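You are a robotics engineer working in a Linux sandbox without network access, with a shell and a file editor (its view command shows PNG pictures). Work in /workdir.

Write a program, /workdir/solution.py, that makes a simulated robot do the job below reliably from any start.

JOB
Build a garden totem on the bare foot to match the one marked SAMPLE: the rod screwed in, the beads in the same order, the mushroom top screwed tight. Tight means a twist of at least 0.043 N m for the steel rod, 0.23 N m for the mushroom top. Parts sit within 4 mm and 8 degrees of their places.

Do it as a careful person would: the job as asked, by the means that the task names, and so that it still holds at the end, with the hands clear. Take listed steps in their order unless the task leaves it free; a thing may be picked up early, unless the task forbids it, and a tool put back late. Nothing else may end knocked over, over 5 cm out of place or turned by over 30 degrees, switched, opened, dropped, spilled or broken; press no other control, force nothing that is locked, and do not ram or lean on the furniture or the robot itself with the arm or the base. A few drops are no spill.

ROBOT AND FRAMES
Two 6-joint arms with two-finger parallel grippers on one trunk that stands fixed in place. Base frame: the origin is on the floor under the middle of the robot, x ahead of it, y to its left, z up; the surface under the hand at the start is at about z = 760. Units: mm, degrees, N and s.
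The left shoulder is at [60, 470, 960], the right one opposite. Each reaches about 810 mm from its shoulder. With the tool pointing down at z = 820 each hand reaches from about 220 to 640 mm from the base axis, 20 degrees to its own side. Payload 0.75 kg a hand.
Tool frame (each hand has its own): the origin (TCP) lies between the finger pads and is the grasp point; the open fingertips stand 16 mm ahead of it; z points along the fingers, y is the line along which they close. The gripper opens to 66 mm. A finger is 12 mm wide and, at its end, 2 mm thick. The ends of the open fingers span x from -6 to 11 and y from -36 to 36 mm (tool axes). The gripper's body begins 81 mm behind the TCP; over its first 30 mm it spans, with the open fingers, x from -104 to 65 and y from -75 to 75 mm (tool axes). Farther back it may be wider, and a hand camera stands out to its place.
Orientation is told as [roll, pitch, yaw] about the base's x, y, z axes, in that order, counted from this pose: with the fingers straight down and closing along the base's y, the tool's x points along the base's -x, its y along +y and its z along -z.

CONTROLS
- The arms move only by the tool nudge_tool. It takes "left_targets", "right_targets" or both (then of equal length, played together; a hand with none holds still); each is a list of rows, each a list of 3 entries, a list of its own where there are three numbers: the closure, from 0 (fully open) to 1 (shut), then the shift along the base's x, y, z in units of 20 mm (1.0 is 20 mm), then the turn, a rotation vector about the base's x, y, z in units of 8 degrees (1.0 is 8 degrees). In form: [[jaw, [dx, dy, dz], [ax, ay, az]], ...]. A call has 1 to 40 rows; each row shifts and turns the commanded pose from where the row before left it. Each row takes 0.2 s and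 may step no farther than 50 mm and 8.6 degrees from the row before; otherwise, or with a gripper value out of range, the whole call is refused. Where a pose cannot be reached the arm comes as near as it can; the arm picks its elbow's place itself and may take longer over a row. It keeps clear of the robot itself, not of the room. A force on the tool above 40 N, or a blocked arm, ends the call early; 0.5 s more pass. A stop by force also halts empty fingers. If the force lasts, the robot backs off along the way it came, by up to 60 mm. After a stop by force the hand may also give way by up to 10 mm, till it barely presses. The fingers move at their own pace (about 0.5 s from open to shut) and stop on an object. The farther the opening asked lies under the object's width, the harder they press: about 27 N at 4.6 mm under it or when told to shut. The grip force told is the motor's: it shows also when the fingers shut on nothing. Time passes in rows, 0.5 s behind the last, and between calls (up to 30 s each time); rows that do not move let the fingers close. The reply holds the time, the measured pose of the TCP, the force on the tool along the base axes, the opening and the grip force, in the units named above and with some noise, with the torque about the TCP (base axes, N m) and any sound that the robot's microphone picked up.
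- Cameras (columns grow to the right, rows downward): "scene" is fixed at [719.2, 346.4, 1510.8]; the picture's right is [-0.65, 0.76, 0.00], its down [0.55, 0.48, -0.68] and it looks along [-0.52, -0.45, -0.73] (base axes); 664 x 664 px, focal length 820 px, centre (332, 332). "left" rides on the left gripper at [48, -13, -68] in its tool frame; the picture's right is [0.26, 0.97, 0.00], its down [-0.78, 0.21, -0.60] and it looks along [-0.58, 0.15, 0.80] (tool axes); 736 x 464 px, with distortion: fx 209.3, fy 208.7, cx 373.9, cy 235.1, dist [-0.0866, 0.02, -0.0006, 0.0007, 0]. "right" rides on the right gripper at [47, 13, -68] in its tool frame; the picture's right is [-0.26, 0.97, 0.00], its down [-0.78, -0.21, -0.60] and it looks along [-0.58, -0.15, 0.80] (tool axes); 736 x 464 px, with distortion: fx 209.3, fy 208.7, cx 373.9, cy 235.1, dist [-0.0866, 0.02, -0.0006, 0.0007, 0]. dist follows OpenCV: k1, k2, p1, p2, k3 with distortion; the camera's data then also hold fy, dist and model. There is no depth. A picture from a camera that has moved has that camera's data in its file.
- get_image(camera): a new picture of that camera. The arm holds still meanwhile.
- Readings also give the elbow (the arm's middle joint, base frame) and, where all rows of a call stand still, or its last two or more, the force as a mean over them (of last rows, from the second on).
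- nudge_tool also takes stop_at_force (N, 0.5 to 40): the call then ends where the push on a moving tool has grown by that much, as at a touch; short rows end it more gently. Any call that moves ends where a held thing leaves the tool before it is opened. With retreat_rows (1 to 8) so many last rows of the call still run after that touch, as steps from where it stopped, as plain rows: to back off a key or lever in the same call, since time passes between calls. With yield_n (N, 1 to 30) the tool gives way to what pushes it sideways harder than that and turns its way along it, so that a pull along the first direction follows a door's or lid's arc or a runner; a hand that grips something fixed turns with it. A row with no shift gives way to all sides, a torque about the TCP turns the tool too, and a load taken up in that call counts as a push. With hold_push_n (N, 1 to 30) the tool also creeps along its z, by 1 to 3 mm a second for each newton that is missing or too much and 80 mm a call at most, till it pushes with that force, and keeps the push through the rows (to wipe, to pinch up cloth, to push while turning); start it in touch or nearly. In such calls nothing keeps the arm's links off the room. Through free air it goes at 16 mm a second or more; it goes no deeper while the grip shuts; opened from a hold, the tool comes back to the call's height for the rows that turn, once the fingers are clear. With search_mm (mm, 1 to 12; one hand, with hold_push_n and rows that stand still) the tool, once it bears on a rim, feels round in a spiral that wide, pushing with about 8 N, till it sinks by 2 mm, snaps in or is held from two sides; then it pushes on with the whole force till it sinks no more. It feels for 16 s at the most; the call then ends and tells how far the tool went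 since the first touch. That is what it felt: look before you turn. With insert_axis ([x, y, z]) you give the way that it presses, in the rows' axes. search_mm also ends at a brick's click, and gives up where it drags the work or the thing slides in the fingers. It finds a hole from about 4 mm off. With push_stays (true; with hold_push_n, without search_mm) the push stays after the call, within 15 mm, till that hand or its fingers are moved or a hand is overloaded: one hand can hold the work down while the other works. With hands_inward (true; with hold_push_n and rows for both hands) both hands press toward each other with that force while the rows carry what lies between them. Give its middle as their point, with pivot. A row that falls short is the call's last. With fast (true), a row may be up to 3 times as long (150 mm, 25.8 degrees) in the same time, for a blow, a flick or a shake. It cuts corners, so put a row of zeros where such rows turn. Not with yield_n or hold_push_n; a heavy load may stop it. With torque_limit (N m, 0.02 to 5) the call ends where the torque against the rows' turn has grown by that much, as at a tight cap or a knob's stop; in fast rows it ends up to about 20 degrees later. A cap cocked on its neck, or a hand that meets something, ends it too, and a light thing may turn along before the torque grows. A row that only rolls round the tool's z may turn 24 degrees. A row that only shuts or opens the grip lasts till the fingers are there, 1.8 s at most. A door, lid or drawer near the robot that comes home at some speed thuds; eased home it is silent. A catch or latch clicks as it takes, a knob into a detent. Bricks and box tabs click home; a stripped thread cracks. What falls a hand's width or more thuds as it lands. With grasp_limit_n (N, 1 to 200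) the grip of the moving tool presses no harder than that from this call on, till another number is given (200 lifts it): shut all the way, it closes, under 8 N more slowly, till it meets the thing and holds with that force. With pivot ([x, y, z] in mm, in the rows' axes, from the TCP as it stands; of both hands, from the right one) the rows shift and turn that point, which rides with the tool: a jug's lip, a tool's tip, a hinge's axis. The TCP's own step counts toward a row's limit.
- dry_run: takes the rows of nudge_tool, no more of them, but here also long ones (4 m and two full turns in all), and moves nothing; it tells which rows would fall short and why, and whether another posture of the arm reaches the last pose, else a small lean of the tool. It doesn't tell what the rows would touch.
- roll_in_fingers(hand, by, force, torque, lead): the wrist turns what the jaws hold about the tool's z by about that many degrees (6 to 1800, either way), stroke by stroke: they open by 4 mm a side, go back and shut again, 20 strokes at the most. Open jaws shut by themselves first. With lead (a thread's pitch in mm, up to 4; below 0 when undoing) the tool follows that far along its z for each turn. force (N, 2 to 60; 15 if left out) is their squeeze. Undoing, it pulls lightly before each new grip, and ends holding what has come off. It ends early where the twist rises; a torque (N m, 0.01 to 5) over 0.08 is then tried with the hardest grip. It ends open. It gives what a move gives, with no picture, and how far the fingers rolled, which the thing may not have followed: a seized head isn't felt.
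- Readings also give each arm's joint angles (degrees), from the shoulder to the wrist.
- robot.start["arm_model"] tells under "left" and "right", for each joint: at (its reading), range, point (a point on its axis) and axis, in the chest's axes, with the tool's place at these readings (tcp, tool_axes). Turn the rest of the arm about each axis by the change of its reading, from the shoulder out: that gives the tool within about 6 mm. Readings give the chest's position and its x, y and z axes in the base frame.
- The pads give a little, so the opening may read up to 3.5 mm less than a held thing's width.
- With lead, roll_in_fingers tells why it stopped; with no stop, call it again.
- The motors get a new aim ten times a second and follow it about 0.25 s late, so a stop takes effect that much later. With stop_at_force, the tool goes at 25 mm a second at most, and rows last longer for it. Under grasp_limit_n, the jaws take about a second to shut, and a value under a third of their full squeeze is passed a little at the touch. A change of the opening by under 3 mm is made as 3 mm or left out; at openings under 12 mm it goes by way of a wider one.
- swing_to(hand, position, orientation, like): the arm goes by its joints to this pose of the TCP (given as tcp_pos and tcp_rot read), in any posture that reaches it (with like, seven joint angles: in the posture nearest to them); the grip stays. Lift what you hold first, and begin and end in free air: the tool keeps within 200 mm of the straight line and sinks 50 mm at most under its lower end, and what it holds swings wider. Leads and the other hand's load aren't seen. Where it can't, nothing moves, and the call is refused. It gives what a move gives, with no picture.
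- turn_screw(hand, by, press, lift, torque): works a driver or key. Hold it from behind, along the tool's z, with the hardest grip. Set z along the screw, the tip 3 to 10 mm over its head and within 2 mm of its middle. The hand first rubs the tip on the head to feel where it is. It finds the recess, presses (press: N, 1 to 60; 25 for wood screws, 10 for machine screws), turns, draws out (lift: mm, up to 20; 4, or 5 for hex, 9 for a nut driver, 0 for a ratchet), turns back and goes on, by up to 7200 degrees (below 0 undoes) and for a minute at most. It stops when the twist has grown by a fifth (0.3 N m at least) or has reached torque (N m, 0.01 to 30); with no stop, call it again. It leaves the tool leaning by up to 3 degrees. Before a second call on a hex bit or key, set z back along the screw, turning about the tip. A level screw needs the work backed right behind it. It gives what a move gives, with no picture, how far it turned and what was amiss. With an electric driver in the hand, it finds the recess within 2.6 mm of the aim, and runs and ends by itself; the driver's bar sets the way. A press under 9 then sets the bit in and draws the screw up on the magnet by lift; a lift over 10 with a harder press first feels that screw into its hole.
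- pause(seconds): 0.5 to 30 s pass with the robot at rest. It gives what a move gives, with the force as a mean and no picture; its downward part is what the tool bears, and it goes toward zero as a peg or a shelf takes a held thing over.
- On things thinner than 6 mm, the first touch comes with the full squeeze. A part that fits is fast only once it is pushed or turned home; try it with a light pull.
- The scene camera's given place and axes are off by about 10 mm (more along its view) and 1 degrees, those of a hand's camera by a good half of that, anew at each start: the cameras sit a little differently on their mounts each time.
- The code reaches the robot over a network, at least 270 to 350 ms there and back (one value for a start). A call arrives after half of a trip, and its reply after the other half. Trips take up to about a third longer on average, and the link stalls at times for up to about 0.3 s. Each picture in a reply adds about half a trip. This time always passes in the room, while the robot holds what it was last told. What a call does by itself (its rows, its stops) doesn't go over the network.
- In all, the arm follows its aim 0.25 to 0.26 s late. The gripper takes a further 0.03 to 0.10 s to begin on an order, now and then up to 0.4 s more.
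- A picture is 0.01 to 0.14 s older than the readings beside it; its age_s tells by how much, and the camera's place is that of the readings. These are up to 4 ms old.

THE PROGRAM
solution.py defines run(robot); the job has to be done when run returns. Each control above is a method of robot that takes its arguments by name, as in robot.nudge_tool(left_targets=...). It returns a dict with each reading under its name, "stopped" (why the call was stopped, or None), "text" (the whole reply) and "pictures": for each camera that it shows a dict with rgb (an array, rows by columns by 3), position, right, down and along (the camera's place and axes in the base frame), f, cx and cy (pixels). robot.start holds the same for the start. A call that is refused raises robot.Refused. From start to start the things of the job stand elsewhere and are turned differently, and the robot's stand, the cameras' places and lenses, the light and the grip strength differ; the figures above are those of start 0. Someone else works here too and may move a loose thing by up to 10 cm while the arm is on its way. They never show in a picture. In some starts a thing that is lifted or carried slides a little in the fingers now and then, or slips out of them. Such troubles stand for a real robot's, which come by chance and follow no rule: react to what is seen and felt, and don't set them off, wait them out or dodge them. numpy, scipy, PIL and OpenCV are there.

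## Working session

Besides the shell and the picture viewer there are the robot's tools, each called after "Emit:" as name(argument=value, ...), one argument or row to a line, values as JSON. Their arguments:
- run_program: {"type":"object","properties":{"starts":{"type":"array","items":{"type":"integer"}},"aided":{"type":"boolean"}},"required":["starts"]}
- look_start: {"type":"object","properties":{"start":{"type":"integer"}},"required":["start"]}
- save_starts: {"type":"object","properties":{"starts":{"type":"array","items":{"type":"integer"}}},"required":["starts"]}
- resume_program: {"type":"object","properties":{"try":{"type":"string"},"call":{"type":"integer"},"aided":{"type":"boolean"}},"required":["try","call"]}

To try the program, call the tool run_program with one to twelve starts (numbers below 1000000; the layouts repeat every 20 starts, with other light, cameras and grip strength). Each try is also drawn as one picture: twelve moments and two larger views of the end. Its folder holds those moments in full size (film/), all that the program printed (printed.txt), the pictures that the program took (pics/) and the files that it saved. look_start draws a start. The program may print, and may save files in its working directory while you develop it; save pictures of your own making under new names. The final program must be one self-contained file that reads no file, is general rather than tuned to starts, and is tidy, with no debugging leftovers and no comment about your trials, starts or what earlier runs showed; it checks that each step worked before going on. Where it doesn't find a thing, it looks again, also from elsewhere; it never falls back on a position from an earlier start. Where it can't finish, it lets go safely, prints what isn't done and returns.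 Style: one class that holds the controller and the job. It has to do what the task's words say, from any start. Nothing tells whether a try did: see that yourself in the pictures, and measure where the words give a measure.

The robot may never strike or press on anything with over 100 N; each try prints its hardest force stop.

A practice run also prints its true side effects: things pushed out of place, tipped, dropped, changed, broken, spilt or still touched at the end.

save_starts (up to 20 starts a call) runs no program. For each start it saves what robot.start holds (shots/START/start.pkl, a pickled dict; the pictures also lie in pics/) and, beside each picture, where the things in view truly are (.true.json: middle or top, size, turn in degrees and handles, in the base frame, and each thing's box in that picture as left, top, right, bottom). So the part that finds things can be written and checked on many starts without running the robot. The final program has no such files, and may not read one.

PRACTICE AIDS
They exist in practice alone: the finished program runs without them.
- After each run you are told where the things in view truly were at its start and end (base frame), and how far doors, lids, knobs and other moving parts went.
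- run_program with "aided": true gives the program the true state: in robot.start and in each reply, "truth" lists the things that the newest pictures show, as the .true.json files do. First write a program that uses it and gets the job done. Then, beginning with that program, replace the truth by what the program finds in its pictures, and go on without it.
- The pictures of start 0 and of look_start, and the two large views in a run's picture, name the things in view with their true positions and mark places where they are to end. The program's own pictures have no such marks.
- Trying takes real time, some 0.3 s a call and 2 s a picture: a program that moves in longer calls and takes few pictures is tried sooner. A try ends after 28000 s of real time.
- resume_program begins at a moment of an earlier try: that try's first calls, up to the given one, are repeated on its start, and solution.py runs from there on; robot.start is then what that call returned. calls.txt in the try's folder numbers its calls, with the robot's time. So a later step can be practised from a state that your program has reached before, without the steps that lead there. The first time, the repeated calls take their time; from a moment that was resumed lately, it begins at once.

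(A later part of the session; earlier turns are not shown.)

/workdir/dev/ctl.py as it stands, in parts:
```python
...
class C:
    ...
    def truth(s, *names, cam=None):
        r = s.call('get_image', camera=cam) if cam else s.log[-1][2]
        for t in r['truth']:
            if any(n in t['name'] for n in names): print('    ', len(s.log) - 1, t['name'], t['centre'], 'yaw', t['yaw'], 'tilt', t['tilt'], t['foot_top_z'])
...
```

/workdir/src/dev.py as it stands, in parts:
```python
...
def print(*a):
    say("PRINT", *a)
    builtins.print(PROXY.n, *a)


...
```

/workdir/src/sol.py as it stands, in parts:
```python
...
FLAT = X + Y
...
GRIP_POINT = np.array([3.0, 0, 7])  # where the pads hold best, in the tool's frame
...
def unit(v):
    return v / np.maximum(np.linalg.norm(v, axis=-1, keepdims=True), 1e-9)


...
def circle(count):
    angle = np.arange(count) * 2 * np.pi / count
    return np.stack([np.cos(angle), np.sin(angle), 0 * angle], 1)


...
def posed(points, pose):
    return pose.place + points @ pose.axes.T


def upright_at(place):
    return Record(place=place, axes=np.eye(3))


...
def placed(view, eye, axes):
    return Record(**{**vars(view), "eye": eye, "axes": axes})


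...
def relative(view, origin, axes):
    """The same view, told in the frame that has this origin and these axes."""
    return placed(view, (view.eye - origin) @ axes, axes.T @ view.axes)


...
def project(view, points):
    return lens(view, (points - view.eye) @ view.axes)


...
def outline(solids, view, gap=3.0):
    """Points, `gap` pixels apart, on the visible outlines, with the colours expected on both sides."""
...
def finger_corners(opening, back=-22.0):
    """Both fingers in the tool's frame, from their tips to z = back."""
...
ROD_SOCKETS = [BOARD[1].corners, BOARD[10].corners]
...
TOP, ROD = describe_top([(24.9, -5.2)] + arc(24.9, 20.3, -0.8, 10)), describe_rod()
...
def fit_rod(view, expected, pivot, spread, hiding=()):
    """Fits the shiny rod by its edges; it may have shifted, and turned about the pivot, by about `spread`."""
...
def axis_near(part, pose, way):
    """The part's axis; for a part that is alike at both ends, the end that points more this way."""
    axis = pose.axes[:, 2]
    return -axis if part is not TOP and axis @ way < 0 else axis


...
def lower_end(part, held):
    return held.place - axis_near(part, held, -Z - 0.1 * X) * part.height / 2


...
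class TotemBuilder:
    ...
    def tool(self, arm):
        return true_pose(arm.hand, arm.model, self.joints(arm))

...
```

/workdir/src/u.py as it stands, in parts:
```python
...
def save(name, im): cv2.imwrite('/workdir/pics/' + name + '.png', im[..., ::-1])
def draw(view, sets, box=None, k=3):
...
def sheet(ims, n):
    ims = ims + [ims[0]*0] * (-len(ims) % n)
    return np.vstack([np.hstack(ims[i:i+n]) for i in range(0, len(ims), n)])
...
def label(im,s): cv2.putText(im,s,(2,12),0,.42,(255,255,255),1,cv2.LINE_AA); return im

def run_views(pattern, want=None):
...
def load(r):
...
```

Emit:
run_program(
  starts=[1,3,4,5,13,16,18,15],
  aided=true,
)

```text
start 1: the program ran to its end; ended at 1202 s after 603 calls; force stops 0; side effects: none; picture: runs/020_start1/film.png
truly, at the start (base frame, mm): blue bead middle [348.0, 12.0, 785.0], turned 70.0 degrees; yellow bead middle [464.0, 265.0, 778.0], turned 45.0 degrees; green bead middle [318.0, -141.0, 780.0], turned 175.0 degrees; pink bead middle [526.0, 380.0, 768.0], turned -165.0 degrees; purple bead middle [312.0, 212.0, 777.0], turned 86.0 degrees; steel rod middle [465.0, 15.0, 842.0], turned -90.0 degrees; mushroom top middle [383.0, 100.0, 790.0], turned -101.0 degrees; sample totem middle [507.0, -85.0, 866.0], turned -90.0 degrees; bare totem foot middle [475.0, 100.0, 785.0], turned -90.0 degrees; totem board middle [445.0, 100.0, 780.0], turned -90.0 degrees
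truly, at the end (base frame, mm): blue bead middle [462.0, 81.0, 822.0], turned -48.0 degrees; yellow bead middle [462.0, 80.0, 845.0], turned -74.0 degrees; green bead middle [462.0, 80.0, 870.0], turned 102.0 degrees; pink bead middle [461.0, 81.0, 896.0], turned -10.0 degrees; purple bead middle [461.0, 80.0, 916.0], turned -69.0 degrees; mushroom top middle [461.0, 80.0, 948.0], turned 22.0 degrees
395 Trouble: the top doesn't screw tight
491 Trouble: the top doesn't screw tight
550 Trouble: the fingers missed the mushroom top
584 Trouble: the fingers missed the mushroom top
592 Trouble: the mushroom top doesn't show on the totem
600 Trouble: the mushroom top doesn't show on the totem
600 Not done: screwing the top tight

start 3: the program ran to its end; ended at 686 s after 459 calls; force stops 0; side effects: none; picture: runs/020_start3/film.png
truly, at the start (base frame, mm): blue bead middle [265.0, -36.0, 780.0], turned 18.0 degrees; yellow bead middle [497.0, 324.0, 768.0], turned -156.0 degrees; green bead middle [460.0, -55.0, 788.0], turned 160.0 degrees; pink bead middle [349.0, 273.0, 778.0], turned -24.0 degrees; purple bead middle [380.0, 132.0, 783.0], turned -90.0 degrees; steel rod middle [415.0, -35.0, 842.0], turned -90.0 degrees; mushroom top middle [379.0, 194.0, 790.0], turned -93.0 degrees; sample totem middle [457.0, -135.0, 866.0], turned -90.0 degrees; bare totem foot middle [425.0, 50.0, 785.0], turned -90.0 degrees; totem board middle [395.0, 50.0, 780.0], turned -90.0 degrees
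truly, at the end (base frame, mm): blue bead middle [265.0, -36.0, 780.0], turned 18.0 degrees; yellow bead middle [497.0, 324.0, 768.0], turned -156.0 degrees; green bead middle [460.0, -55.0, 788.0], turned 160.0 degrees; pink bead middle [349.0, 273.0, 778.0], turned -24.0 degrees; purple bead middle [380.0, 132.0, 783.0], turned -90.0 degrees; steel rod middle [418.0, 325.0, 770.0], turned -17.0 degrees; mushroom top middle [379.0, 194.0, 790.0], turned -93.0 degrees
104 Trouble: the steel rod doesn't go in
201 Trouble: the steel rod doesn't go in
301 Trouble: the steel rod doesn't go in
381 Trouble: the steel rod doesn't go in
422 Trouble: the steel rod isn't found
456 Trouble: the steel rod isn't found
456 Not done: standing the rod in the foot, screwing the rod tight, threading the blue bead, threading the yellow bead, threading the green bead, threading the pink bead, threading the purple bead, setting the top on the rod, screwing the top tight

start 4: the program ran to its end; ended at 1117 s after 532 calls; force stops 0; side effects: totem foot tipped; picture: runs/020_start4/film.png
truly, at the start (base frame, mm): blue bead middle [380.0, -115.0, 785.0], turned -90.0 degrees; yellow bead middle [547.0, 184.0, 778.0], turned -47.0 degrees; green bead middle [317.0, 58.0, 780.0], turned 138.0 degrees; pink bead middle [384.0, 275.0, 768.0], turned -115.0 degrees; purple bead middle [374.0, -44.0, 783.0], turned 72.0 degrees; steel rod middle [465.0, -85.0, 842.0], turned -90.0 degrees; mushroom top middle [396.0, 98.0, 790.0], turned -19.0 degrees; sample totem middle [507.0, -185.0, 866.0], turned -90.0 degrees; totem board middle [445.0, 0.0, 780.0], turned -90.0 degrees; bare totem foot middle [475.0, 0.0, 785.0], turned -90.0 degrees
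truly, at the end (base frame, mm): blue bead middle [617.0, -4.0, 800.0], turned 77.0 degrees; yellow bead middle [639.0, -9.0, 800.0], turned 77.0 degrees; green bead middle [664.0, -15.0, 800.0], turned -103.0 degrees; pink bead middle [688.0, -21.0, 800.0], turned 78.0 degrees; purple bead middle [708.0, -25.0, 801.0], turned 77.0 degrees; mushroom top middle [740.0, -32.0, 800.0], turned -103.0 degrees
474 Trouble: the fingers missed the mushroom top
482 Trouble: the mushroom top doesn't show on the totem
505 Trouble: the fingers missed the mushroom top
513 Trouble: the mushroom top doesn't show on the totem
521 Trouble: the mushroom top doesn't show on the totem
529 Trouble: the mushroom top doesn't show on the totem
529 Not done: screwing the top tight

start 5: the program ran to its end; ended at 1256 s after 561 calls; force stops 0; side effects: none; picture: runs/020_start5/film.png
truly, at the start (base frame, mm): blue bead middle [314.0, -138.0, 780.0], turned -167.0 degrees; yellow bead middle [549.0, 191.0, 778.0], turned -170.0 degrees; green bead middle [420.0, -188.0, 788.0], turned -76.0 degrees; pink bead middle [417.0, 248.0, 774.0], turned -22.0 degrees; purple bead middle [346.0, 105.0, 783.0], turned 134.0 degrees; steel rod middle [465.0, -85.0, 842.0], turned -90.0 degrees; mushroom top middle [365.0, -43.0, 790.0], turned -147.0 degrees; bare totem foot middle [475.0, 0.0, 785.0], turned -90.0 degrees; totem board middle [445.0, 0.0, 780.0], turned -90.0 degrees; sample totem middle [507.0, -185.0, 866.0], turned -90.0 degrees; phone middle [709.0, 233.0, 765.0], turned -126.0 degrees
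truly, at the end (base frame, mm): blue bead middle [475.0, 1.0, 815.0], turned -124.0 degrees; yellow bead middle [476.0, 0.0, 838.0], turned 169.0 degrees; green bead middle [476.0, 0.0, 863.0], turned -25.0 degrees; pink bead middle [476.0, 0.0, 889.0], turned -134.0 degrees; purple bead middle [476.0, 1.0, 909.0], turned 119.0 degrees; mushroom top middle [475.0, 0.0, 941.0], turned 72.0 degrees
260 Trouble: the rod doesn't go down its thread

start 13: the program ran to its end; ended at 1601 s after 711 calls; force stops 0; side effects: none; picture: runs/020_start13/film.png
truly, at the start (base frame, mm): blue bead middle [520.0, -38.0, 785.0], turned 10.0 degrees; yellow bead middle [451.0, 125.0, 768.0], turned 1.0 degrees; green bead middle [511.0, -130.0, 788.0], turned 46.0 degrees; pink bead middle [417.0, -93.0, 776.0], turned 42.0 degrees; purple bead middle [584.0, -288.0, 773.0], turned 37.0 degrees; steel rod middle [672.0, -155.0, 842.0], turned -45.0 degrees; mushroom top middle [346.0, 50.0, 780.0], turned -104.0 degrees; bare totem foot middle [619.0, -88.0, 785.0], turned -45.0 degrees; totem board middle [598.0, -109.0, 780.0], turned -45.0 degrees; phone middle [619.0, 242.0, 765.0], turned -81.0 degrees
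truly, at the end (base frame, mm): blue bead middle [620.0, -87.0, 815.0], turned -2.0 degrees; yellow bead middle [621.0, -87.0, 838.0], turned -103.0 degrees; green bead middle [620.0, -88.0, 863.0], turned 104.0 degrees; pink bead middle [620.0, -88.0, 889.0], turned 172.0 degrees; purple bead middle [619.0, -87.0, 909.0], turned 21.0 degrees; steel rod middle [620.0, -87.0, 862.0], turned -38.0 degrees; mushroom top middle [620.0, -87.0, 942.0], turned -177.0 degrees
321 Trouble: the rod doesn't go down its thread

start 16: the program ran to its end; ended at 1009 s after 489 calls; force stops 0; side effects: none; picture: runs/020_start16/film.png
truly, at the start (base frame, mm): blue bead middle [392.0, -211.0, 775.0], turned 66.0 degrees; yellow bead middle [591.0, -32.0, 778.0], turned -83.0 degrees; green bead middle [401.0, -43.0, 788.0], turned -156.0 degrees; pink bead middle [432.0, 75.0, 778.0], turned 106.0 degrees; purple bead middle [353.0, 85.0, 773.0], turned 170.0 degrees; steel rod middle [515.0, -35.0, 842.0], turned -90.0 degrees; mushroom top middle [542.0, 201.0, 790.0], turned 13.0 degrees; totem board middle [495.0, 50.0, 780.0], turned -90.0 degrees; bare totem foot middle [525.0, 50.0, 785.0], turned -90.0 degrees; sample totem middle [557.0, -135.0, 866.0], turned -90.0 degrees
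truly, at the end (base frame, mm): blue bead middle [526.0, 49.0, 815.0], turned -150.0 degrees; yellow bead middle [526.0, 50.0, 838.0], turned -36.0 degrees; green bead middle [525.0, 49.0, 863.0], turned -143.0 degrees; pink bead middle [524.0, 50.0, 889.0], turned 78.0 degrees; purple bead middle [526.0, 50.0, 909.0], turned 127.0 degrees; mushroom top middle [525.0, 50.0, 942.0], turned -118.0 degrees
269 Trouble: stopped in row 6 (right hand): the held thing left the tool; the commanded pose is now the measured one

start 18: the program ran to its end; ended at 665 s after 522 calls; force stops 0; side effects: none; picture: runs/020_start18/film.png
truly, at the start (base frame, mm): blue bead middle [295.0, -80.0, 785.0], turned 80.0 degrees; yellow bead middle [365.0, 55.0, 778.0], turned 179.0 degrees; green bead middle [474.0, -141.0, 788.0], turned 84.0 degrees; pink bead middle [349.0, 211.0, 768.0], turned -41.0 degrees; purple bead middle [264.0, 96.0, 773.0], turned 149.0 degrees; steel rod middle [415.0, -135.0, 842.0], turned -90.0 degrees; mushroom top middle [566.0, 131.0, 781.0], turned -69.0 degrees; sample totem middle [457.0, -235.0, 866.0], turned -90.0 degrees; bare totem foot middle [425.0, -50.0, 785.0], turned -90.0 degrees; totem board middle [395.0, -50.0, 780.0], turned -90.0 degrees; phone middle [659.0, 183.0, 765.0], turned -126.0 degrees
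truly, at the end (base frame, mm): blue bead middle [295.0, -80.0, 785.0], turned 80.0 degrees; yellow bead middle [365.0, 55.0, 778.0], turned 179.0 degrees; green bead middle [474.0, -141.0, 788.0], turned 84.0 degrees; pink bead middle [349.0, 211.0, 768.0], turned -41.0 degrees; purple bead middle [264.0, 96.0, 773.0], turned 149.0 degrees; steel rod middle [122.0, -142.0, 50.0], turned 96.0 degrees; mushroom top middle [566.0, 131.0, 781.0], turned -69.0 degrees; sample totem middle [457.0, -235.0, 866.0], turned -90.0 degrees
96 Trouble: the steel rod doesn't go in
179 Trouble: the steel rod doesn't go in
262 Trouble: the steel rod doesn't go in
352 Trouble: the steel rod doesn't go in
435 Trouble: the steel rod doesn't go in
511 Trouble: the steel rod doesn't go in
511 Not done: standing the rod in the foot, screwing the rod tight, threading the blue bead, threading the yellow bead, threading the green bead, threading the pink bead, threading the purple bead, setting the top on the rod, screwing the top tight

start 15: the program ran to its end; ended at 745 s after 398 calls; force stops 0; side effects: none; picture: runs/020_start15/film.png
truly, at the start (base frame, mm): blue bead middle [270.0, -115.0, 781.0], turned 17.0 degrees; yellow bead middle [418.0, 150.0, 778.0], turned 135.0 degrees; green bead middle [477.0, -33.0, 788.0], turned -153.0 degrees; pink bead middle [465.0, 260.0, 778.0], turned 30.0 degrees; purple bead middle [498.0, 128.0, 783.0], turned 85.0 degrees; steel rod middle [415.0, -35.0, 842.0], turned -90.0 degrees; mushroom top middle [309.0, 10.0, 790.0], turned -51.0 degrees; sample totem middle [457.0, -135.0, 866.0], turned -90.0 degrees; bare totem foot middle [425.0, 50.0, 785.0], turned -90.0 degrees; totem board middle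 [395.0, 50.0, 780.0], turned -90.0 degrees; phone middle [659.0, 283.0, 765.0], turned -126.0 degrees; painted plate middle [699.0, -18.0, 771.0], turned -90.0 degrees
truly, at the end (base frame, mm): blue bead middle [426.0, 50.0, 815.0], turned 96.0 degrees; yellow bead middle [425.0, 49.0, 838.0], turned 146.0 degrees; green bead middle [426.0, 51.0, 863.0], turned 179.0 degrees; pink bead middle [425.0, 49.0, 889.0], turned 10.0 degrees; purple bead middle [426.0, 50.0, 909.0], turned 136.0 degrees; mushroom top middle [425.0, 50.0, 941.0], turned 178.0 degrees
```

```bash
cd /workdir/runs; for s in 3 18; do echo "--- $s"; awk '/STEP add steel/,0' 020_start$s/log.txt | grep -vE "look (left|right)" | head -24 | cut -c1-190; done
```

```text
--- 3
   9    19 == STEP add steel rod
   9    19   grasp steel rod left pose pose([-10. -85.  72.] z[0.0, 0.0, 1.0]) true [-10. -85.  72.] t0 y-90 q [-55.3  37.1  71.8   1.   39.4  -1.4] lean 32 lack 0.0 ease 1.0
  12    24   sight view steel rod pose([-10. -85.  72.] z[0.0, 0.0, 1.0]) [0.5 0.5 0.5] -> pose([-10.  -84.4  71.9] z[-0.0, 0.01, 1.0] q0.48) | true [-10. -85.  72.] t0 y-90
  14    27   sight view steel rod pose([-10.  -84.4  71.9] z[-0.0, 0.01, 1.0] q0.48) [0.5 0.5 0.5] -> pose([ -9.8 -84.7  72. ] z[-0.0, -0.0, 1.0] q0.51) | true [-10. -85.  72.] t0 y-90
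  17    30   sight view steel rod pose([ -9.8 -84.7  72. ] z[-0.0, -0.0, 1.0] q0.51) [0.5 0.5 0.5] -> pose([ -9.5 -85.2  72.1] z[0.0, -0.01, 1.0] q0.56) | true [-10. -85.  72.] t0 y-90
  18    32   approach steel rod -> pose([-10.  -84.6 129.6] z[0.3, -0.43, -0.85]) | true [-10. -85.  72.] t0 y-90
  20    36   pick_up steel rod -> left | true [-10. -85. 112.] t1 y-90
  22    38      held steel rod est [  0.7   0.6 120.7] t0 true [  1.   0. 122.] t0 y-85 foot [ 0.  0. 15.] t0 y-90 w 6.7
  22    38      hold changed pose([31.5 -0.  49. ] z[-0.55, -0.0, -0.84]) -> pose([29.6  0.3 51.3] z[-0.5, -0.01, -0.87] q0.62) est [  2.8  -1.4 119.8]
  24    41      held steel rod est [  1.2  -1.6 123. ] t0 true [ -1.   0. 125.] t2 y-85 foot [ 0.  0. 15.] t0 y-90 w 6.7
  26    43      held steel rod est [  6.8   5.5 104.6] t0 true [  4.   7. 106.] t2 y-85 foot [ 0.  0. 15.] t0 y-90 w 6.7
  30    49   touch [ 6.9  5.8 -0. ] got 2.1 end [10.   4.2 27.9] F [-0.6  0.1  6.1] true [  6.   7. 102.] t3 y-86 foot [ 0.  0. 15.] t0 y-90
  32    51      held steel rod est [  0.    0.6 106.8] t0 true [ -3.   3. 109.] t3 y-89 foot [ 0.  0. 15.] t0 y-90 w 6.5
  41    63   touch [0. 0. 0.] got 1.8 end [ 1.3 -1.8 28.2] F [ 0.8 -0.7  7.3] true [ -3.   1. 102.] t4 y-90 foot [ 0.  0. 15.] t0 y-90
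  43    64      held steel rod est [  1.5   1.1 105.5] t0 true [ -2.   3. 108.] t4 y-90 foot [ 0.  0. 15.] t0 y-90 w 6.7
  48    72   touch [0. 0. 0.] got 1.7 end [ 1.6 -0.5 28.3] F [ 2.1 -1.6  6.5] true [ -2.   2. 102.] t4 y-91 foot [ 0.  0. 15.] t0 y-90
  50    73      held steel rod est [  1.6   0.8 105.5] t0 true [ -2.   3. 108.] t4 y-91 foot [ 0.  0. 15.] t0 y-90 w 6.7
  56    82   touch [1.5 0.  0. ] got 1.8 end [ 3.9 -2.1 28.2] F [ 2.2 -1.3  7.4] true [ -1.   3. 102.] t5 y-93 foot [ 0.  0. 15.] t0 y-90
  58    83      held steel rod est [ -1.    0.  105.6] t0 true [ -5.   3. 108.] t5 y-93 foot [ 0.  0. 15.] t0 y-90 w 6.7
  62    89   touch [-1.5  0.   0. ] got 1.9 end [ 0.2 -1.4 28.1] F [ 1.3 -1.3  7. ] true [ -5.   3. 102.] t6 y-94 foot [ 0.  0. 15.] t0 y-90
  64    90      held steel rod est [  1.3   2.6 105.3] t0 true [ -3.   7. 108.] t6 y-94 foot [ 0.  0. 15.] t0 y-90 w 6.7
  72   101   touch [0.8 1.3 0. ] got 1.9 end [ 2.6  1.  28.1] F [ 1.3 -2.   6.7] true [ -3.   6. 102.] t7 y-94 foot [ 0.  0. 15.] t0 y-90
  74   102      held steel rod est [ -0.7  -0.6 108.4] t0 true [ -6.   4. 111.] t7 y-94 foot [ 0.  0. 15.] t0 y-90 w 6.7
  81   112   touch [-0.8 -1.3  0. ] got 2.4 end [ 1.6 -2.8 27.6] F [ 1.8 -2.1  8. ] true [ -4.   3. 102.] t7 y-94 foot [ 0.  0. 15.] t0 y-90
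--- 18
   9    20 == STEP add steel rod
   9    20   grasp steel rod right pose pose([-10. -85.  72.] z[0.0, 0.0, 1.0]) true [-10. -85.  72.] t0 y-90 q [43.1 20.1 95.8 -0.4 46.8  4.4] lean 18 lack 0.0 ease 1.0
  12    28   sight view steel rod pose([-10. -85.  72.] z[0.0, 0.0, 1.0]) [0.5 0.5 0.5] -> pose([-10.4 -85.3  72. ] z[-0.01, -0.0, 1.0] q0.39) | true [-10. -85.  72.] t0 y-90
  14    31   sight view steel rod pose([-10.4 -85.3  72. ] z[-0.01, -0.0, 1.0] q0.39) [0.5 0.5 0.5] -> pose([-10.5 -85.4  71.8] z[-0.01, -0.0, 1.0] q0.56) | true [-10. -85.  72.] t0 y-90
  16    33   sight view steel rod pose([-10.5 -85.4  71.8] z[-0.01, -0.0, 1.0] q0.56) [0.5 0.5 0.5] -> pose([ -9.9 -85.   71.8] z[0.0, 0.0, 1.0] q0.55) | true [-10. -85.  72.] t0 y-90
  17    36   approach steel rod -> pose([ -9.4 -84.5 129.3] z[0.24, 0.2, -0.95]) | true [-10. -85.  72.] t0 y-90
  19    39   pick_up steel rod -> right | true [-10. -86. 113.] t0 y-91
  21    41      held steel rod est [ -2.1  -0.6 118.9] t0 true [ -2.  -1. 120.] t0 y-82 foot [ 0.  0. 15.] t0 y-90 w 6.7
  23    44      held steel rod est [ -6.7   5.  106. ] t0 true [ -6.   5. 107.] t1 y-82 foot [ 0.  0. 15.] t0 y-90 w 6.7
  32    56   touch [-6.8  5.9  0. ] got 1.2 end [-4.   8.7 28.8] F [ 3.8  3.9 10.4] true [ -5.   7. 102.] t1 y-85 foot [ 0.  0. 15.] t0 y-90
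  34    57      held steel rod est [ -0.3  -0.2 105.7] t0 true [ -1.  -2. 107.] t2 y-85 foot [ 0.  0. 15.] t0 y-90 w 6.7
  38    63   touch [0. 0. 0.] got 1.1 end [ 2.4  1.6 28.9] F [1.2 1.3 8.4] true [  0.  -1. 102.] t2 y-86 foot [ 0.  0. 15.] t0 y-90
  40    64      held steel rod est [ -0.2  -0.7 105.7] t0 true [ -1.  -3. 107.] t2 y-86 foot [ 0.  0. 15.] t0 y-90 w 6.7
  44    70   touch [0. 0. 0.] got 1.2 end [ 2.8  3.7 28.8] F [4.3 5.8 9.2] true [  0.   0. 102.] t3 y-86 foot [ 0.  0. 15.] t0 y-90
  46    72      held steel rod est [  1.3  -0.7 105.9] t0 true [  0.  -3. 107.] t4 y-86 foot [ 0.  0. 15.] t0 y-90 w 6.7
  55    83   touch [1.5 0.  0. ] got 1.4 end [ 2.7  1.9 28.6] F [1.9 2.8 9. ] true [ -1.  -2. 102.] t4 y-87 foot [ 0.  0. 15.] t0 y-90
  57    85      held steel rod est [ -2.   -1.1 104.4] t0 true [ -4.  -4. 106.] t5 y-86 foot [ 0.  0. 15.] t0 y-90 w 6.7
  63    93   touch [-1.5  0.   0. ] got 1.1 end [ 0.3  2.7 28.9] F [2.7 2.4 7.3] true [ -3.  -2. 102.] t5 y-86 foot [ 0.  0. 15.] t0 y-90
  65    94      held steel rod est [ -0.3   1.7 105.3] t0 true [ -3.  -2. 107.] t6 y-86 foot [ 0.  0. 15.] t0 y-90 w 6.7
  74   106   touch [0.8 1.3 0. ] got 1.7 end [ 2.4  3.6 28.3] F [-1.1 -0.2  5.1] true [ -2.  -2. 102.] t7 y-86 foot [ 0.  0. 15.] t0 y-90
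  76   107      held steel rod est [ -1.5  -1.5 104. ] t0 true [ -5.  -6. 106.] t7 y-86 foot [ 0.  0. 15.] t0 y-90 w 6.7
  81   114   touch [-0.8 -1.3  0. ] got 1.7 end [ 1.2  0.7 28.3] F [2.5 2.9 6.8] true [ -3.  -5. 102.] t7 y-86 foot [ 0.  0. 15.] t0 y-90
  83   116      held steel rod est [ -0.4   0.9 106.2] t0 true [ -4.  -4. 108.] t7 y-86 foot [ 0.  0. 15.] t0 y-90 w 6.7
  87   121   touch [-0.7  1.3  0. ] got 1.6 end [ 1.6  3.5 28.4] F [3.4 3.9 9.2] true [ -3.  -2. 102.] t7 y-86 foot [ 0.  0. 15.] t0 y-90
```

```bash
cd /workdir/runs; for s in 1 4; do echo "--- $s"; awk '/STEP tighten_top/,0' 020_start$s/log.txt | grep -vE "look (left|right)|view_spot|sight" | head -26 | cut -c1-150; done
```

```text
--- 1
 301   541 == STEP tighten_top
 303   545   spare_thread mushroom top -> 5.00 | true [  1.   0. 176.] t0 y-97
 312   566   begin_strokes plan(left 239) mushroom top 174.70 -> -0.02 | true [  1.   0. 176.] t0 y-97
 316   576   stroke h174.7 f14 Tz 0.08 turn 240 [  0.   0. 176.] t0 y23 foot [ 0.  0. 15.] t0 y-91 Fz [ 13.4 -12.7   3.2]
 322   589   stroke h173.9 f14 Tz 0.04 turn 239 [  0.   0. 175.] t0 y144 foot [ 0.  0. 15.] t0 y-91 Fz [-2.6  2.6 -8.8]
 327   601   stroke h173.0 f14 Tz 0.01 turn 239 [  0.   0. 174.] t0 y-95 foot [ 0.  0. 15.] t0 y-91 Fz [-2.6  2.3 -8.6]
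 331   611   stroke h172.2 f14 Tz 0.05 turn 239 [  0.   0. 173.] t0 y26 foot [ 0.  0. 15.] t0 y-91 Fz [ 7.1 -6.1 -1.5]
 335   622   stroke h171.4 f14 Tz 0.05 turn 240 [  0.   0. 172.] t0 y146 foot [ 0.  0. 15.] t0 y-91 Fz [10.1 -8.2 -1.6]
 342   636   stroke h170.5 f14 Tz 0.16 turn 239 [  0.   0. 172.] t0 y-93 foot [ 0.  0. 15.] t0 y-91 Fz [ 4.1 -3.8 -4.8]
 348   649   stroke h169.7 f17 Tz 0.46 turn 143 [  0.   0. 171.] t0 y124 foot [ 0.  0. 15.] t0 y-91 Fz [-9.7  8.3 -0.1]
 350   654    # ['stopped in row 6 (left hand): the held thing left the tool; the commanded pose is now the measured one']
 353   661   stroke h169.7 f17 Tz -0.01 turn -1 [  0.  -1. 171.] t0 y125 foot [ 0. -1. 15.] t0 y-91 Fz [ 1.7 -1.9  2.8]
 356   666    # ['stopped in row 8 (left hand): the held thing left the tool; the commanded pose is now the measured one']
 359   673   stroke h169.7 f17 Tz 0.00 turn -1 [  0.  -1. 171.] t0 y126 foot [ 0. -1. 15.] t0 y-89 Fz [ 0.1 -0.2  1.6]
 366   687   stroke h169.7 f17 Tz 0.52 turn 2 [  0.   0. 171.] t0 y124 foot [ 0.  0. 15.] t0 y-91 Fz [-3.5  3.6  0.7]
 370   693    # ['stopped in row 8 (left hand): the held thing left the tool; the commanded pose is now the measured one']
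 373   700   stroke h169.7 f17 Tz 0.02 turn -2 [  1.   0. 171.] t0 y126 foot [ 1.  0. 15.] t0 y-90 Fz [-0.8  0.4  1.4]
 378   711   stroke h169.7 f20 Tz 0.26 turn 1 [  0.   0. 171.] t0 y125 foot [ 0.  0. 15.] t0 y-91 Fz [-4.7  5.6  0.3]
 383   723   stroke h169.7 f23 Tz 0.26 turn 1 [  0.   0. 171.] t0 y124 foot [ 0.  0. 15.] t0 y-91 Fz [ 3.2 -2.5 -3.7]
 385   727    # ['stopped in row 9 (left hand): the held thing left the tool; the commanded pose is now the measured one']
 388   734   stroke h169.7 f26 Tz -0.02 turn -2 [  1.   0. 171.] t0 y126 foot [ 1.  0. 15.] t0 y-90 Fz [ 4.2 -4.1  1.7]
 390   738    # ['stopped in row 5 (left hand): the held thing left the tool; the commanded pose is now the measured one']
 393   745   stroke h169.7 f29 Tz -0.03 turn 0 [ -1.  -1. 171.] t0 y126 foot [-1. -1. 15.] t0 y-90 Fz [-3.9  2.3  0. ]
 395   750   spare_thread mushroom top -> 0.00 | true [ -1.  -1. 171.] t0 y126
 395   750 PRINT Trouble: the top doesn't screw tight
 397   755   recover -> None 
--- 4
 368   700 == STEP tighten_top
 370   704   spare_thread mushroom top -> 5.00 | true [  1.   0. 176.] t0 y-17
 379   724   begin_strokes plan(left 112) mushroom top 174.70 -> 0.14 | true [  1.   0. 176.] t0 y-17
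 383   736   stroke h174.7 f14 Tz 0.19 turn 112 [  2.   0. 176.] t0 y-129 foot [ 2.  0. 15.] t0 y-90 Fz [-12.1  10.5   0.5]
 387   748   stroke h174.3 f14 Tz 0.16 turn 112 [  2.   0. 176.] t0 y119 foot [ 2.  0. 15.] t0 y-90 Fz [-13.3  10.5  -0.1]
 391   760   stroke h173.9 f14 Tz 0.19 turn 111 [  2.   0. 175.] t0 y8 foot [ 2.  0. 15.] t0 y-90 Fz [-11.7   8.7   0.6]
 395   772   stroke h173.5 f14 Tz 0.17 turn 112 [  2.   0. 175.] t0 y-104 foot [ 2.  0. 15.] t0 y-90 Fz [-11.8  10.2   0.3]
 399   783   stroke h173.1 f14 Tz 0.16 turn 111 [  2.   0. 175.] t0 y145 foot [ 2.  0. 15.] t0 y-90 Fz [-12.7   9.8  -0.2]
 403   795   stroke h172.8 f14 Tz 0.18 turn 112 [  2.  -1. 174.] t0 y33 foot [ 2. -1. 15.] t0 y-90 Fz [-12.2   9.3  -0.8]
 407   807   stroke h172.4 f14 Tz 0.14 turn 112 [  2.  -1. 174.] t0 y-79 foot [ 2. -1. 15.] t0 y-90 Fz [-12.7  10.5  -0.5]
 411   818   stroke h172.0 f14 Tz 0.16 turn 112 [  2.  -1. 173.] t0 y169 foot [ 2. -1. 15.] t0 y-90 Fz [-12.5   8.4  -0.6]
 415   830   stroke h171.6 f14 Tz 0.17 turn 111 [  2.  -1. 173.] t0 y58 foot [ 2. -1. 15.] t0 y-90 Fz [-12.    9.6  -1.3]
 419   842   stroke h171.2 f14 Tz 0.16 turn 112 [  1.  -1. 173.] t0 y-54 foot [ 1. -1. 15.] t0 y-90 Fz [-13.1  11.3   0.2]
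 423   854   stroke h170.8 f14 Tz 0.16 turn 112 [  1.   0. 172.] t0 y-166 foot [ 1.  0. 15.] t0 y-91 Fz [-11.5   7.9  -0.7]
 427   866   stroke h170.4 f14 Tz 0.12 turn 111 [  1.  -1. 172.] t0 y83 foot [ 1. -1. 15.] t0 y-91 Fz [-13.2  10.1   0. ]
 431   878   stroke h170.0 f14 Tz 0.32 turn 112 [  1.   0. 172.] t0 y-29 foot [ 1.  0. 15.] t0 y-91 Fz [-12.6   9.8   1.2]
 435   890   stroke h169.7 f17 Tz 0.37 turn 88 [  1.   0. 172.] t0 y-117 foot [ 1.  0. 15.] t0 y-91 Fz [-12.5   9.3   0.6]
 439   902   stroke h169.7 f20 Tz 0.66 turn 35 [  1.   0. 171.] t0 y-152 foot [ 1.  0. 15.] t0 y-91 Fz [-12.2   6.5   0.7]
 443   914   stroke h169.7 f20 Tz 0.32 turn 0 [  1.   0. 171.] t0 y-152 foot [ 1.  0. 15.] t0 y-91 Fz [-12.4   7.7   0.2]
 447   926   stroke h169.7 f23 Tz 0.77 turn 12 [  1.   0. 171.] t0 y-164 foot [ 1.  0. 15.] t0 y-91 Fz [-12.6   7.    0.3]
 449   932    # ['stopped in row 17 (left hand): the held thing left the tool; the commanded pose is now the measured one']
 452   939   stroke h169.7 f23 Tz -0.03 turn 1 [-14.   4. 175.] t5 y-165 foot [ 0. -1. 20.] t5 y-92 Fz [-3.5  2.  -0.3]
 454   945    # ['stopped in row 17 (left hand): the held thing left the tool; the commanded pose is now the measured one']
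 457   952   stroke h169.7 f23 Tz -0.14 turn 42 [  8.   7. 176.] t11 y153 foot [-13. -14.  23.] t11 y-134 Fz [-0.3  1.   0.1]
 460   959    # ['stopped in row 15 (left hand): the held thing left the tool; the commanded pose is now the measured one']
 463   966   stroke h169.7 f23 Tz -0.09 turn 53 [ 11.  -9. 177.] t7 y100 foot [-3.  3. 22.] t7 y173 Fz [ 5.6 -3.8  3.2]
```

```bash
cd /workdir/runs; for s in 1 4 5 13 15 16; do echo "--- $s"; awk '/STEP add steel/,/STEP add blue/' 020_start$s/log.txt | grep -E "touch|hold changed|spare_thread|PRINT|#" | sed 's/ foot \[.*//; s/the held thing left the tool.*/LEFT/' | cut -c1-150; done
```

```text
--- 1
  34    54   touch [5.9 6.8 0. ] got -0.4 end [ 8.8  4.3 30.4] F [ 1.5 -1.6  7.9] true [  6.   6. 102.] t1 y-86
  43    65   touch [0. 0. 0.] got 1.9 end [ 1.7 -0.6 28.1] F [ 1.9 -1.6  4.8] true [ -1.   1. 100.] t1 y-86
  48    71   spare_thread steel rod -> 5.86 | true [ 0.  0. 99.] t0 y-86
  94   181   spare_thread steel rod -> 0.00 | true [ 1.  1. 93.] t0 y155
--- 4
  35    64   touch [-6.7  6.   0. ] got 1.2 end [-4.3  9.7 28.8] F [5.  6.7 8.8] true [ -6.   7. 102.] t1 y-72
  42    72   touch [0. 0. 0.] got 4.2 end [-0.2  0.8 25.8] F [1.1 1.9 5.1] true [ 0.  0. 99.] t0 y-64
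  47    79   spare_thread steel rod -> 5.79 | true [ 0.  0. 99.] t0 y-64
 132   291   spare_thread steel rod -> 0.00 | true [ 1.  1. 93.] t0 y-157
--- 5
  31    58   touch [-6.7  6.   0. ] got 1.2 end [-4.4  7.  28.8] F [7.6 6.7 8.3] true [ -5.   6. 102.] t0 y-71
  38    67   touch [0. 0. 0.] got 3.6 end [ 1.   0.9 26.4] F [-8.1 -9.6  2.2] true [ 0.  0. 99.] t0 y-73
  43    75   spare_thread steel rod -> 5.87 | true [ 0.  0. 99.] t0 y-73
 127   300   spare_thread steel rod -> 1.96 | true [ 0.  0. 93.] t0 y-156
 169   405   spare_thread steel rod -> 2.67 | true [ 0.  0. 92.] t0 y-75
 217   530   spare_thread steel rod -> 2.05 | true [ 0.  0. 92.] t0 y-75
 260   635 PRINT Trouble: the rod doesn't go down its thread
 264   642   spare_thread steel rod -> 0.31 | true [ 0.  0. 92.] t0 y-75
--- 13
  32    51   touch [ 1.7  8.8 -0. ] got 1.1 end [ 4.9  8.5 28.9] F [2.1 0.9 5.1] true [  2.5   8.5 102. ] t1 y-37
  43    64   touch [0. 0. 0.] got 3.7 end [ 1.2 -0.5 26.3] F [-3.7 -2.3  3.1] true [-1.7 -0.  99. ] t0 y-37
  48    70   spare_thread steel rod -> 2.86 | true [-0.3 -0.  99. ] t0 y-37
 114   243   spare_thread steel rod -> 3.52 | true [ 0.4  0.7 96. ] t0 y5
 188   440   spare_thread steel rod -> 3.51 | true [-0.3 -0.  92. ] t0 y-38
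 260   637   spare_thread steel rod -> 2.88 | true [-0.3 -0.  92. ] t0 y-38
 321   806 PRINT Trouble: the rod doesn't go down its thread
 325   813   spare_thread steel rod -> 0.00 | true [-0.3 -0.  92. ] t0 y-38
--- 15
  31    50   touch [ 6.9  5.8 -0. ] got -0.3 end [10.3  2.3 30.3] F [-0.1  0.2  6.5] true [  8.   4. 102.] t2 y-90
  37    57   touch [0. 0. 0.] got 3.0 end [ 2.5 -2.2 27. ] F [0.2 0.  6.1] true [ 0.  0. 99.] t0 y-94
  42    65   spare_thread steel rod -> 5.65 | true [ 0.  0. 99.] t0 y-94
  85   171   spare_thread steel rod -> 0.12 | true [ 0.  1. 93.] t0 y148
--- 16
  29    57   touch [-6.7  6.   0. ] got 0.9 end [-4.9  9.  29.1] F [4.  5.4 7.6] true [ -6.   6. 102.] t0 y-73
  40    70   touch [0. 0. 0.] got 3.5 end [-0.2  1.6 26.5] F [-1.4 -0.5  1.4] true [ 0.  0. 99.] t0 y-68
  45    78   spare_thread steel rod -> 6.08 | true [ 0.  0. 99.] t0 y-68
 125   297   spare_thread steel rod -> 0.44 | true [ 0.  1. 93.] t0 y-164
```

```bash
cd /workdir/src; cat > t17.py <<'E'
from u import *
want={'020_start5':(43,169,217,264),'020_start13':(48,114,188,325),'020_start1':(48,94),'020_start15':(42,85)}
ims=[]
for d,ns in want.items():
  for r in run_views(d,lambda r:r.n in ns):
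    v=load(r); t=r.truth['steel rod']['p']; exp=upright_at(r.foot+Z*95.5)
    f=fit_rod(v,exp,exp.place*FLAT,np.r_[.7,.7,4,.012,.012,.001],v.carried+ROD_SOCKETS)
    c=project(v,Z*160).astype(int); e=outline(ROD.solids,relative(v,f.place,f.axes),3)
    ims.append(label(draw(v,[e.pixels,project(v,(t+Z*72+circle(8)*3.3))],(c[0]-20,c[1]-25,c[0]+20,c[1]+25),5),'%s %.1f/%.0f'%(r.tag[4:],f.place[2],t[2])))
    print(r.tag,v.eye.round(),v.quality.round(2),f.place)
save('g2',sheet(ims,6))
E
python3 t17.py
```

```text
020/5:43 [-81. -91. 232.] 0.58 [ 0.29  0.84 97.87]
020/5:169 [-82.  93. 226.] 0.58 [ 0.54 -0.36 94.67]
020/5:217 [-79.  92. 229.] 0.58 [ 0.46 -0.34 94.05]
020/5:264 [-79.  93. 228.] 0.57 [ 0.5  -0.23 92.31]
020/13:48 [-119.   22.  234.] 0.57 [ 0.15 -0.14 94.86]
020/13:114 [-119.   26.  231.] 0.57 [ 1.38  0.74 95.52]
020/13:188 [-119.   23.  229.] 0.56 [ 0.29  0.21 95.51]
020/13:325 [-119.   24.  237.] 0.58 [ 0.08  0.23 91.15]
020/1:48 [-91.  80. 232.] 0.56 [ 0.76 -0.58 97.86]
020/1:94 [-92.  81. 232.] 0.54 [ 0.95  0.32 91.72]
020/15:42 [-78.  92. 233.] 0.57 [ 1.05 -0.52 97.65]
020/15:85 [-78.  93. 230.] 0.56 [ 0.37  0.5  92.12]
```

View /workdir/pics/g2.png

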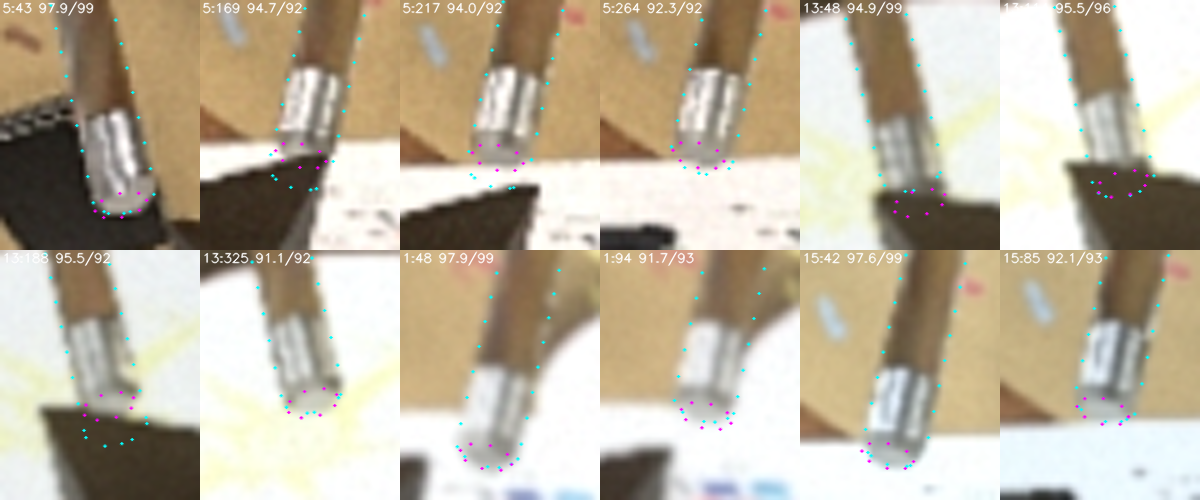

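```bash
cd /workdir/src; cat > t17.py <<'E'
from u import *
want={'020_start3':(22,26,32,50,74),'020_start18':(23,34,46,76),'020_start1':(36,37),'020_start15':(33,34),'020_start13':(34,35)}
ims=[]
for d,ns in want.items():
  for r in run_views(d,lambda r:r.n in ns and r.part):
    v=load(r); t=r.truth['steel rod']['p']; held=Record(**r.held); tool=v.tool
    w=placed(v,*r.mount)
    f=fit_rod(w,held,GRIP_POINT,np.array([1,.5,2,.02,.08,.02]),finger_corners(r.opening,-45.))
    c=project(v,Z*36).astype(int); e=outline(ROD.solids,relative(w,f.place,f.axes),3)
    g=posed(GRIP_POINT,tool); g=posed(held.place,tool)+(tool.axes@axis_near(ROD,held,-Z))*50; ax=unit(g-t); end=t-72*ax
    ims.append(label(draw(v,[e.pixels,project(v,(end+circle(8)*3.3))],(c[0]-20,c[1]-22,c[0]+20,c[1]+28),5),'%s'%(r.tag[4:])))
    print(r.tag,'est',posed(lower_end(ROD,held),tool),'fit',posed(lower_end(ROD,f),tool),'true~',end,'q%.2f'%f.quality)
save('g2',sheet(ims,6))
E
python3 t17.py
```

```text
020/3:22 est [ 0.69  1.02 48.69] fit [ 5.61 -3.56 47.84] true~ [ 1.35 -0.53 50.  ] q0.62
020/3:26 est [ 6.99  5.61 32.62] fit [ 7.07  5.39 32.49] true~ [ 0.05  9.21 34.14] q0.63
020/3:32 est [ 0.09  0.66 34.8 ] fit [ 1.14 -0.2  36.19] true~ [-7.51  6.59 37.23] q0.60
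020/3:50 est [ 1.73  1.13 33.53] fit [ 3.95 -0.4  33.71] true~ [-7.27  6.75 36.29] q0.57
020/3:74 est [-0.46 -0.45 36.38] fit [-6.28  6.52 37.17] true~ [-13.82  11.1   39.78] q0.66
020/18:23 est [-6.69  4.87 33.96] fit [-2.63  8.07 34.  ] true~ [-4.97  4.79 35.01] q0.67
020/18:34 est [-0.53 -0.34 33.73] fit [-2.93 -3.18 33.52] true~ [-2.21 -4.74 35.06] q0.65
020/18:46 est [ 1.2  -0.87 33.91] fit [-2.11 -5.44 34.25] true~ [-2.08 -6.5  35.12] q0.69
020/18:76 est [-1.71 -1.79 32.01] fit [-4.26 -5.84 30.91] true~ [-10.33 -12.98  34.54] q0.68
020/1:36 est [-0.56 -0.11 35.15] fit [-3.31  2.53 34.94] true~ [-3.6   2.17 35.03] q0.49
020/15:33 est [ 0.47 -0.31 32.48] fit [ 0.66 -0.86 32.29] true~ [-3.39  0.5  33.04] q0.72
020/13:34 est [-1.54  0.5  31.98] fit [-1.8   0.74 32.06] true~ [-5.99 -0.21 34.06] q0.67
```

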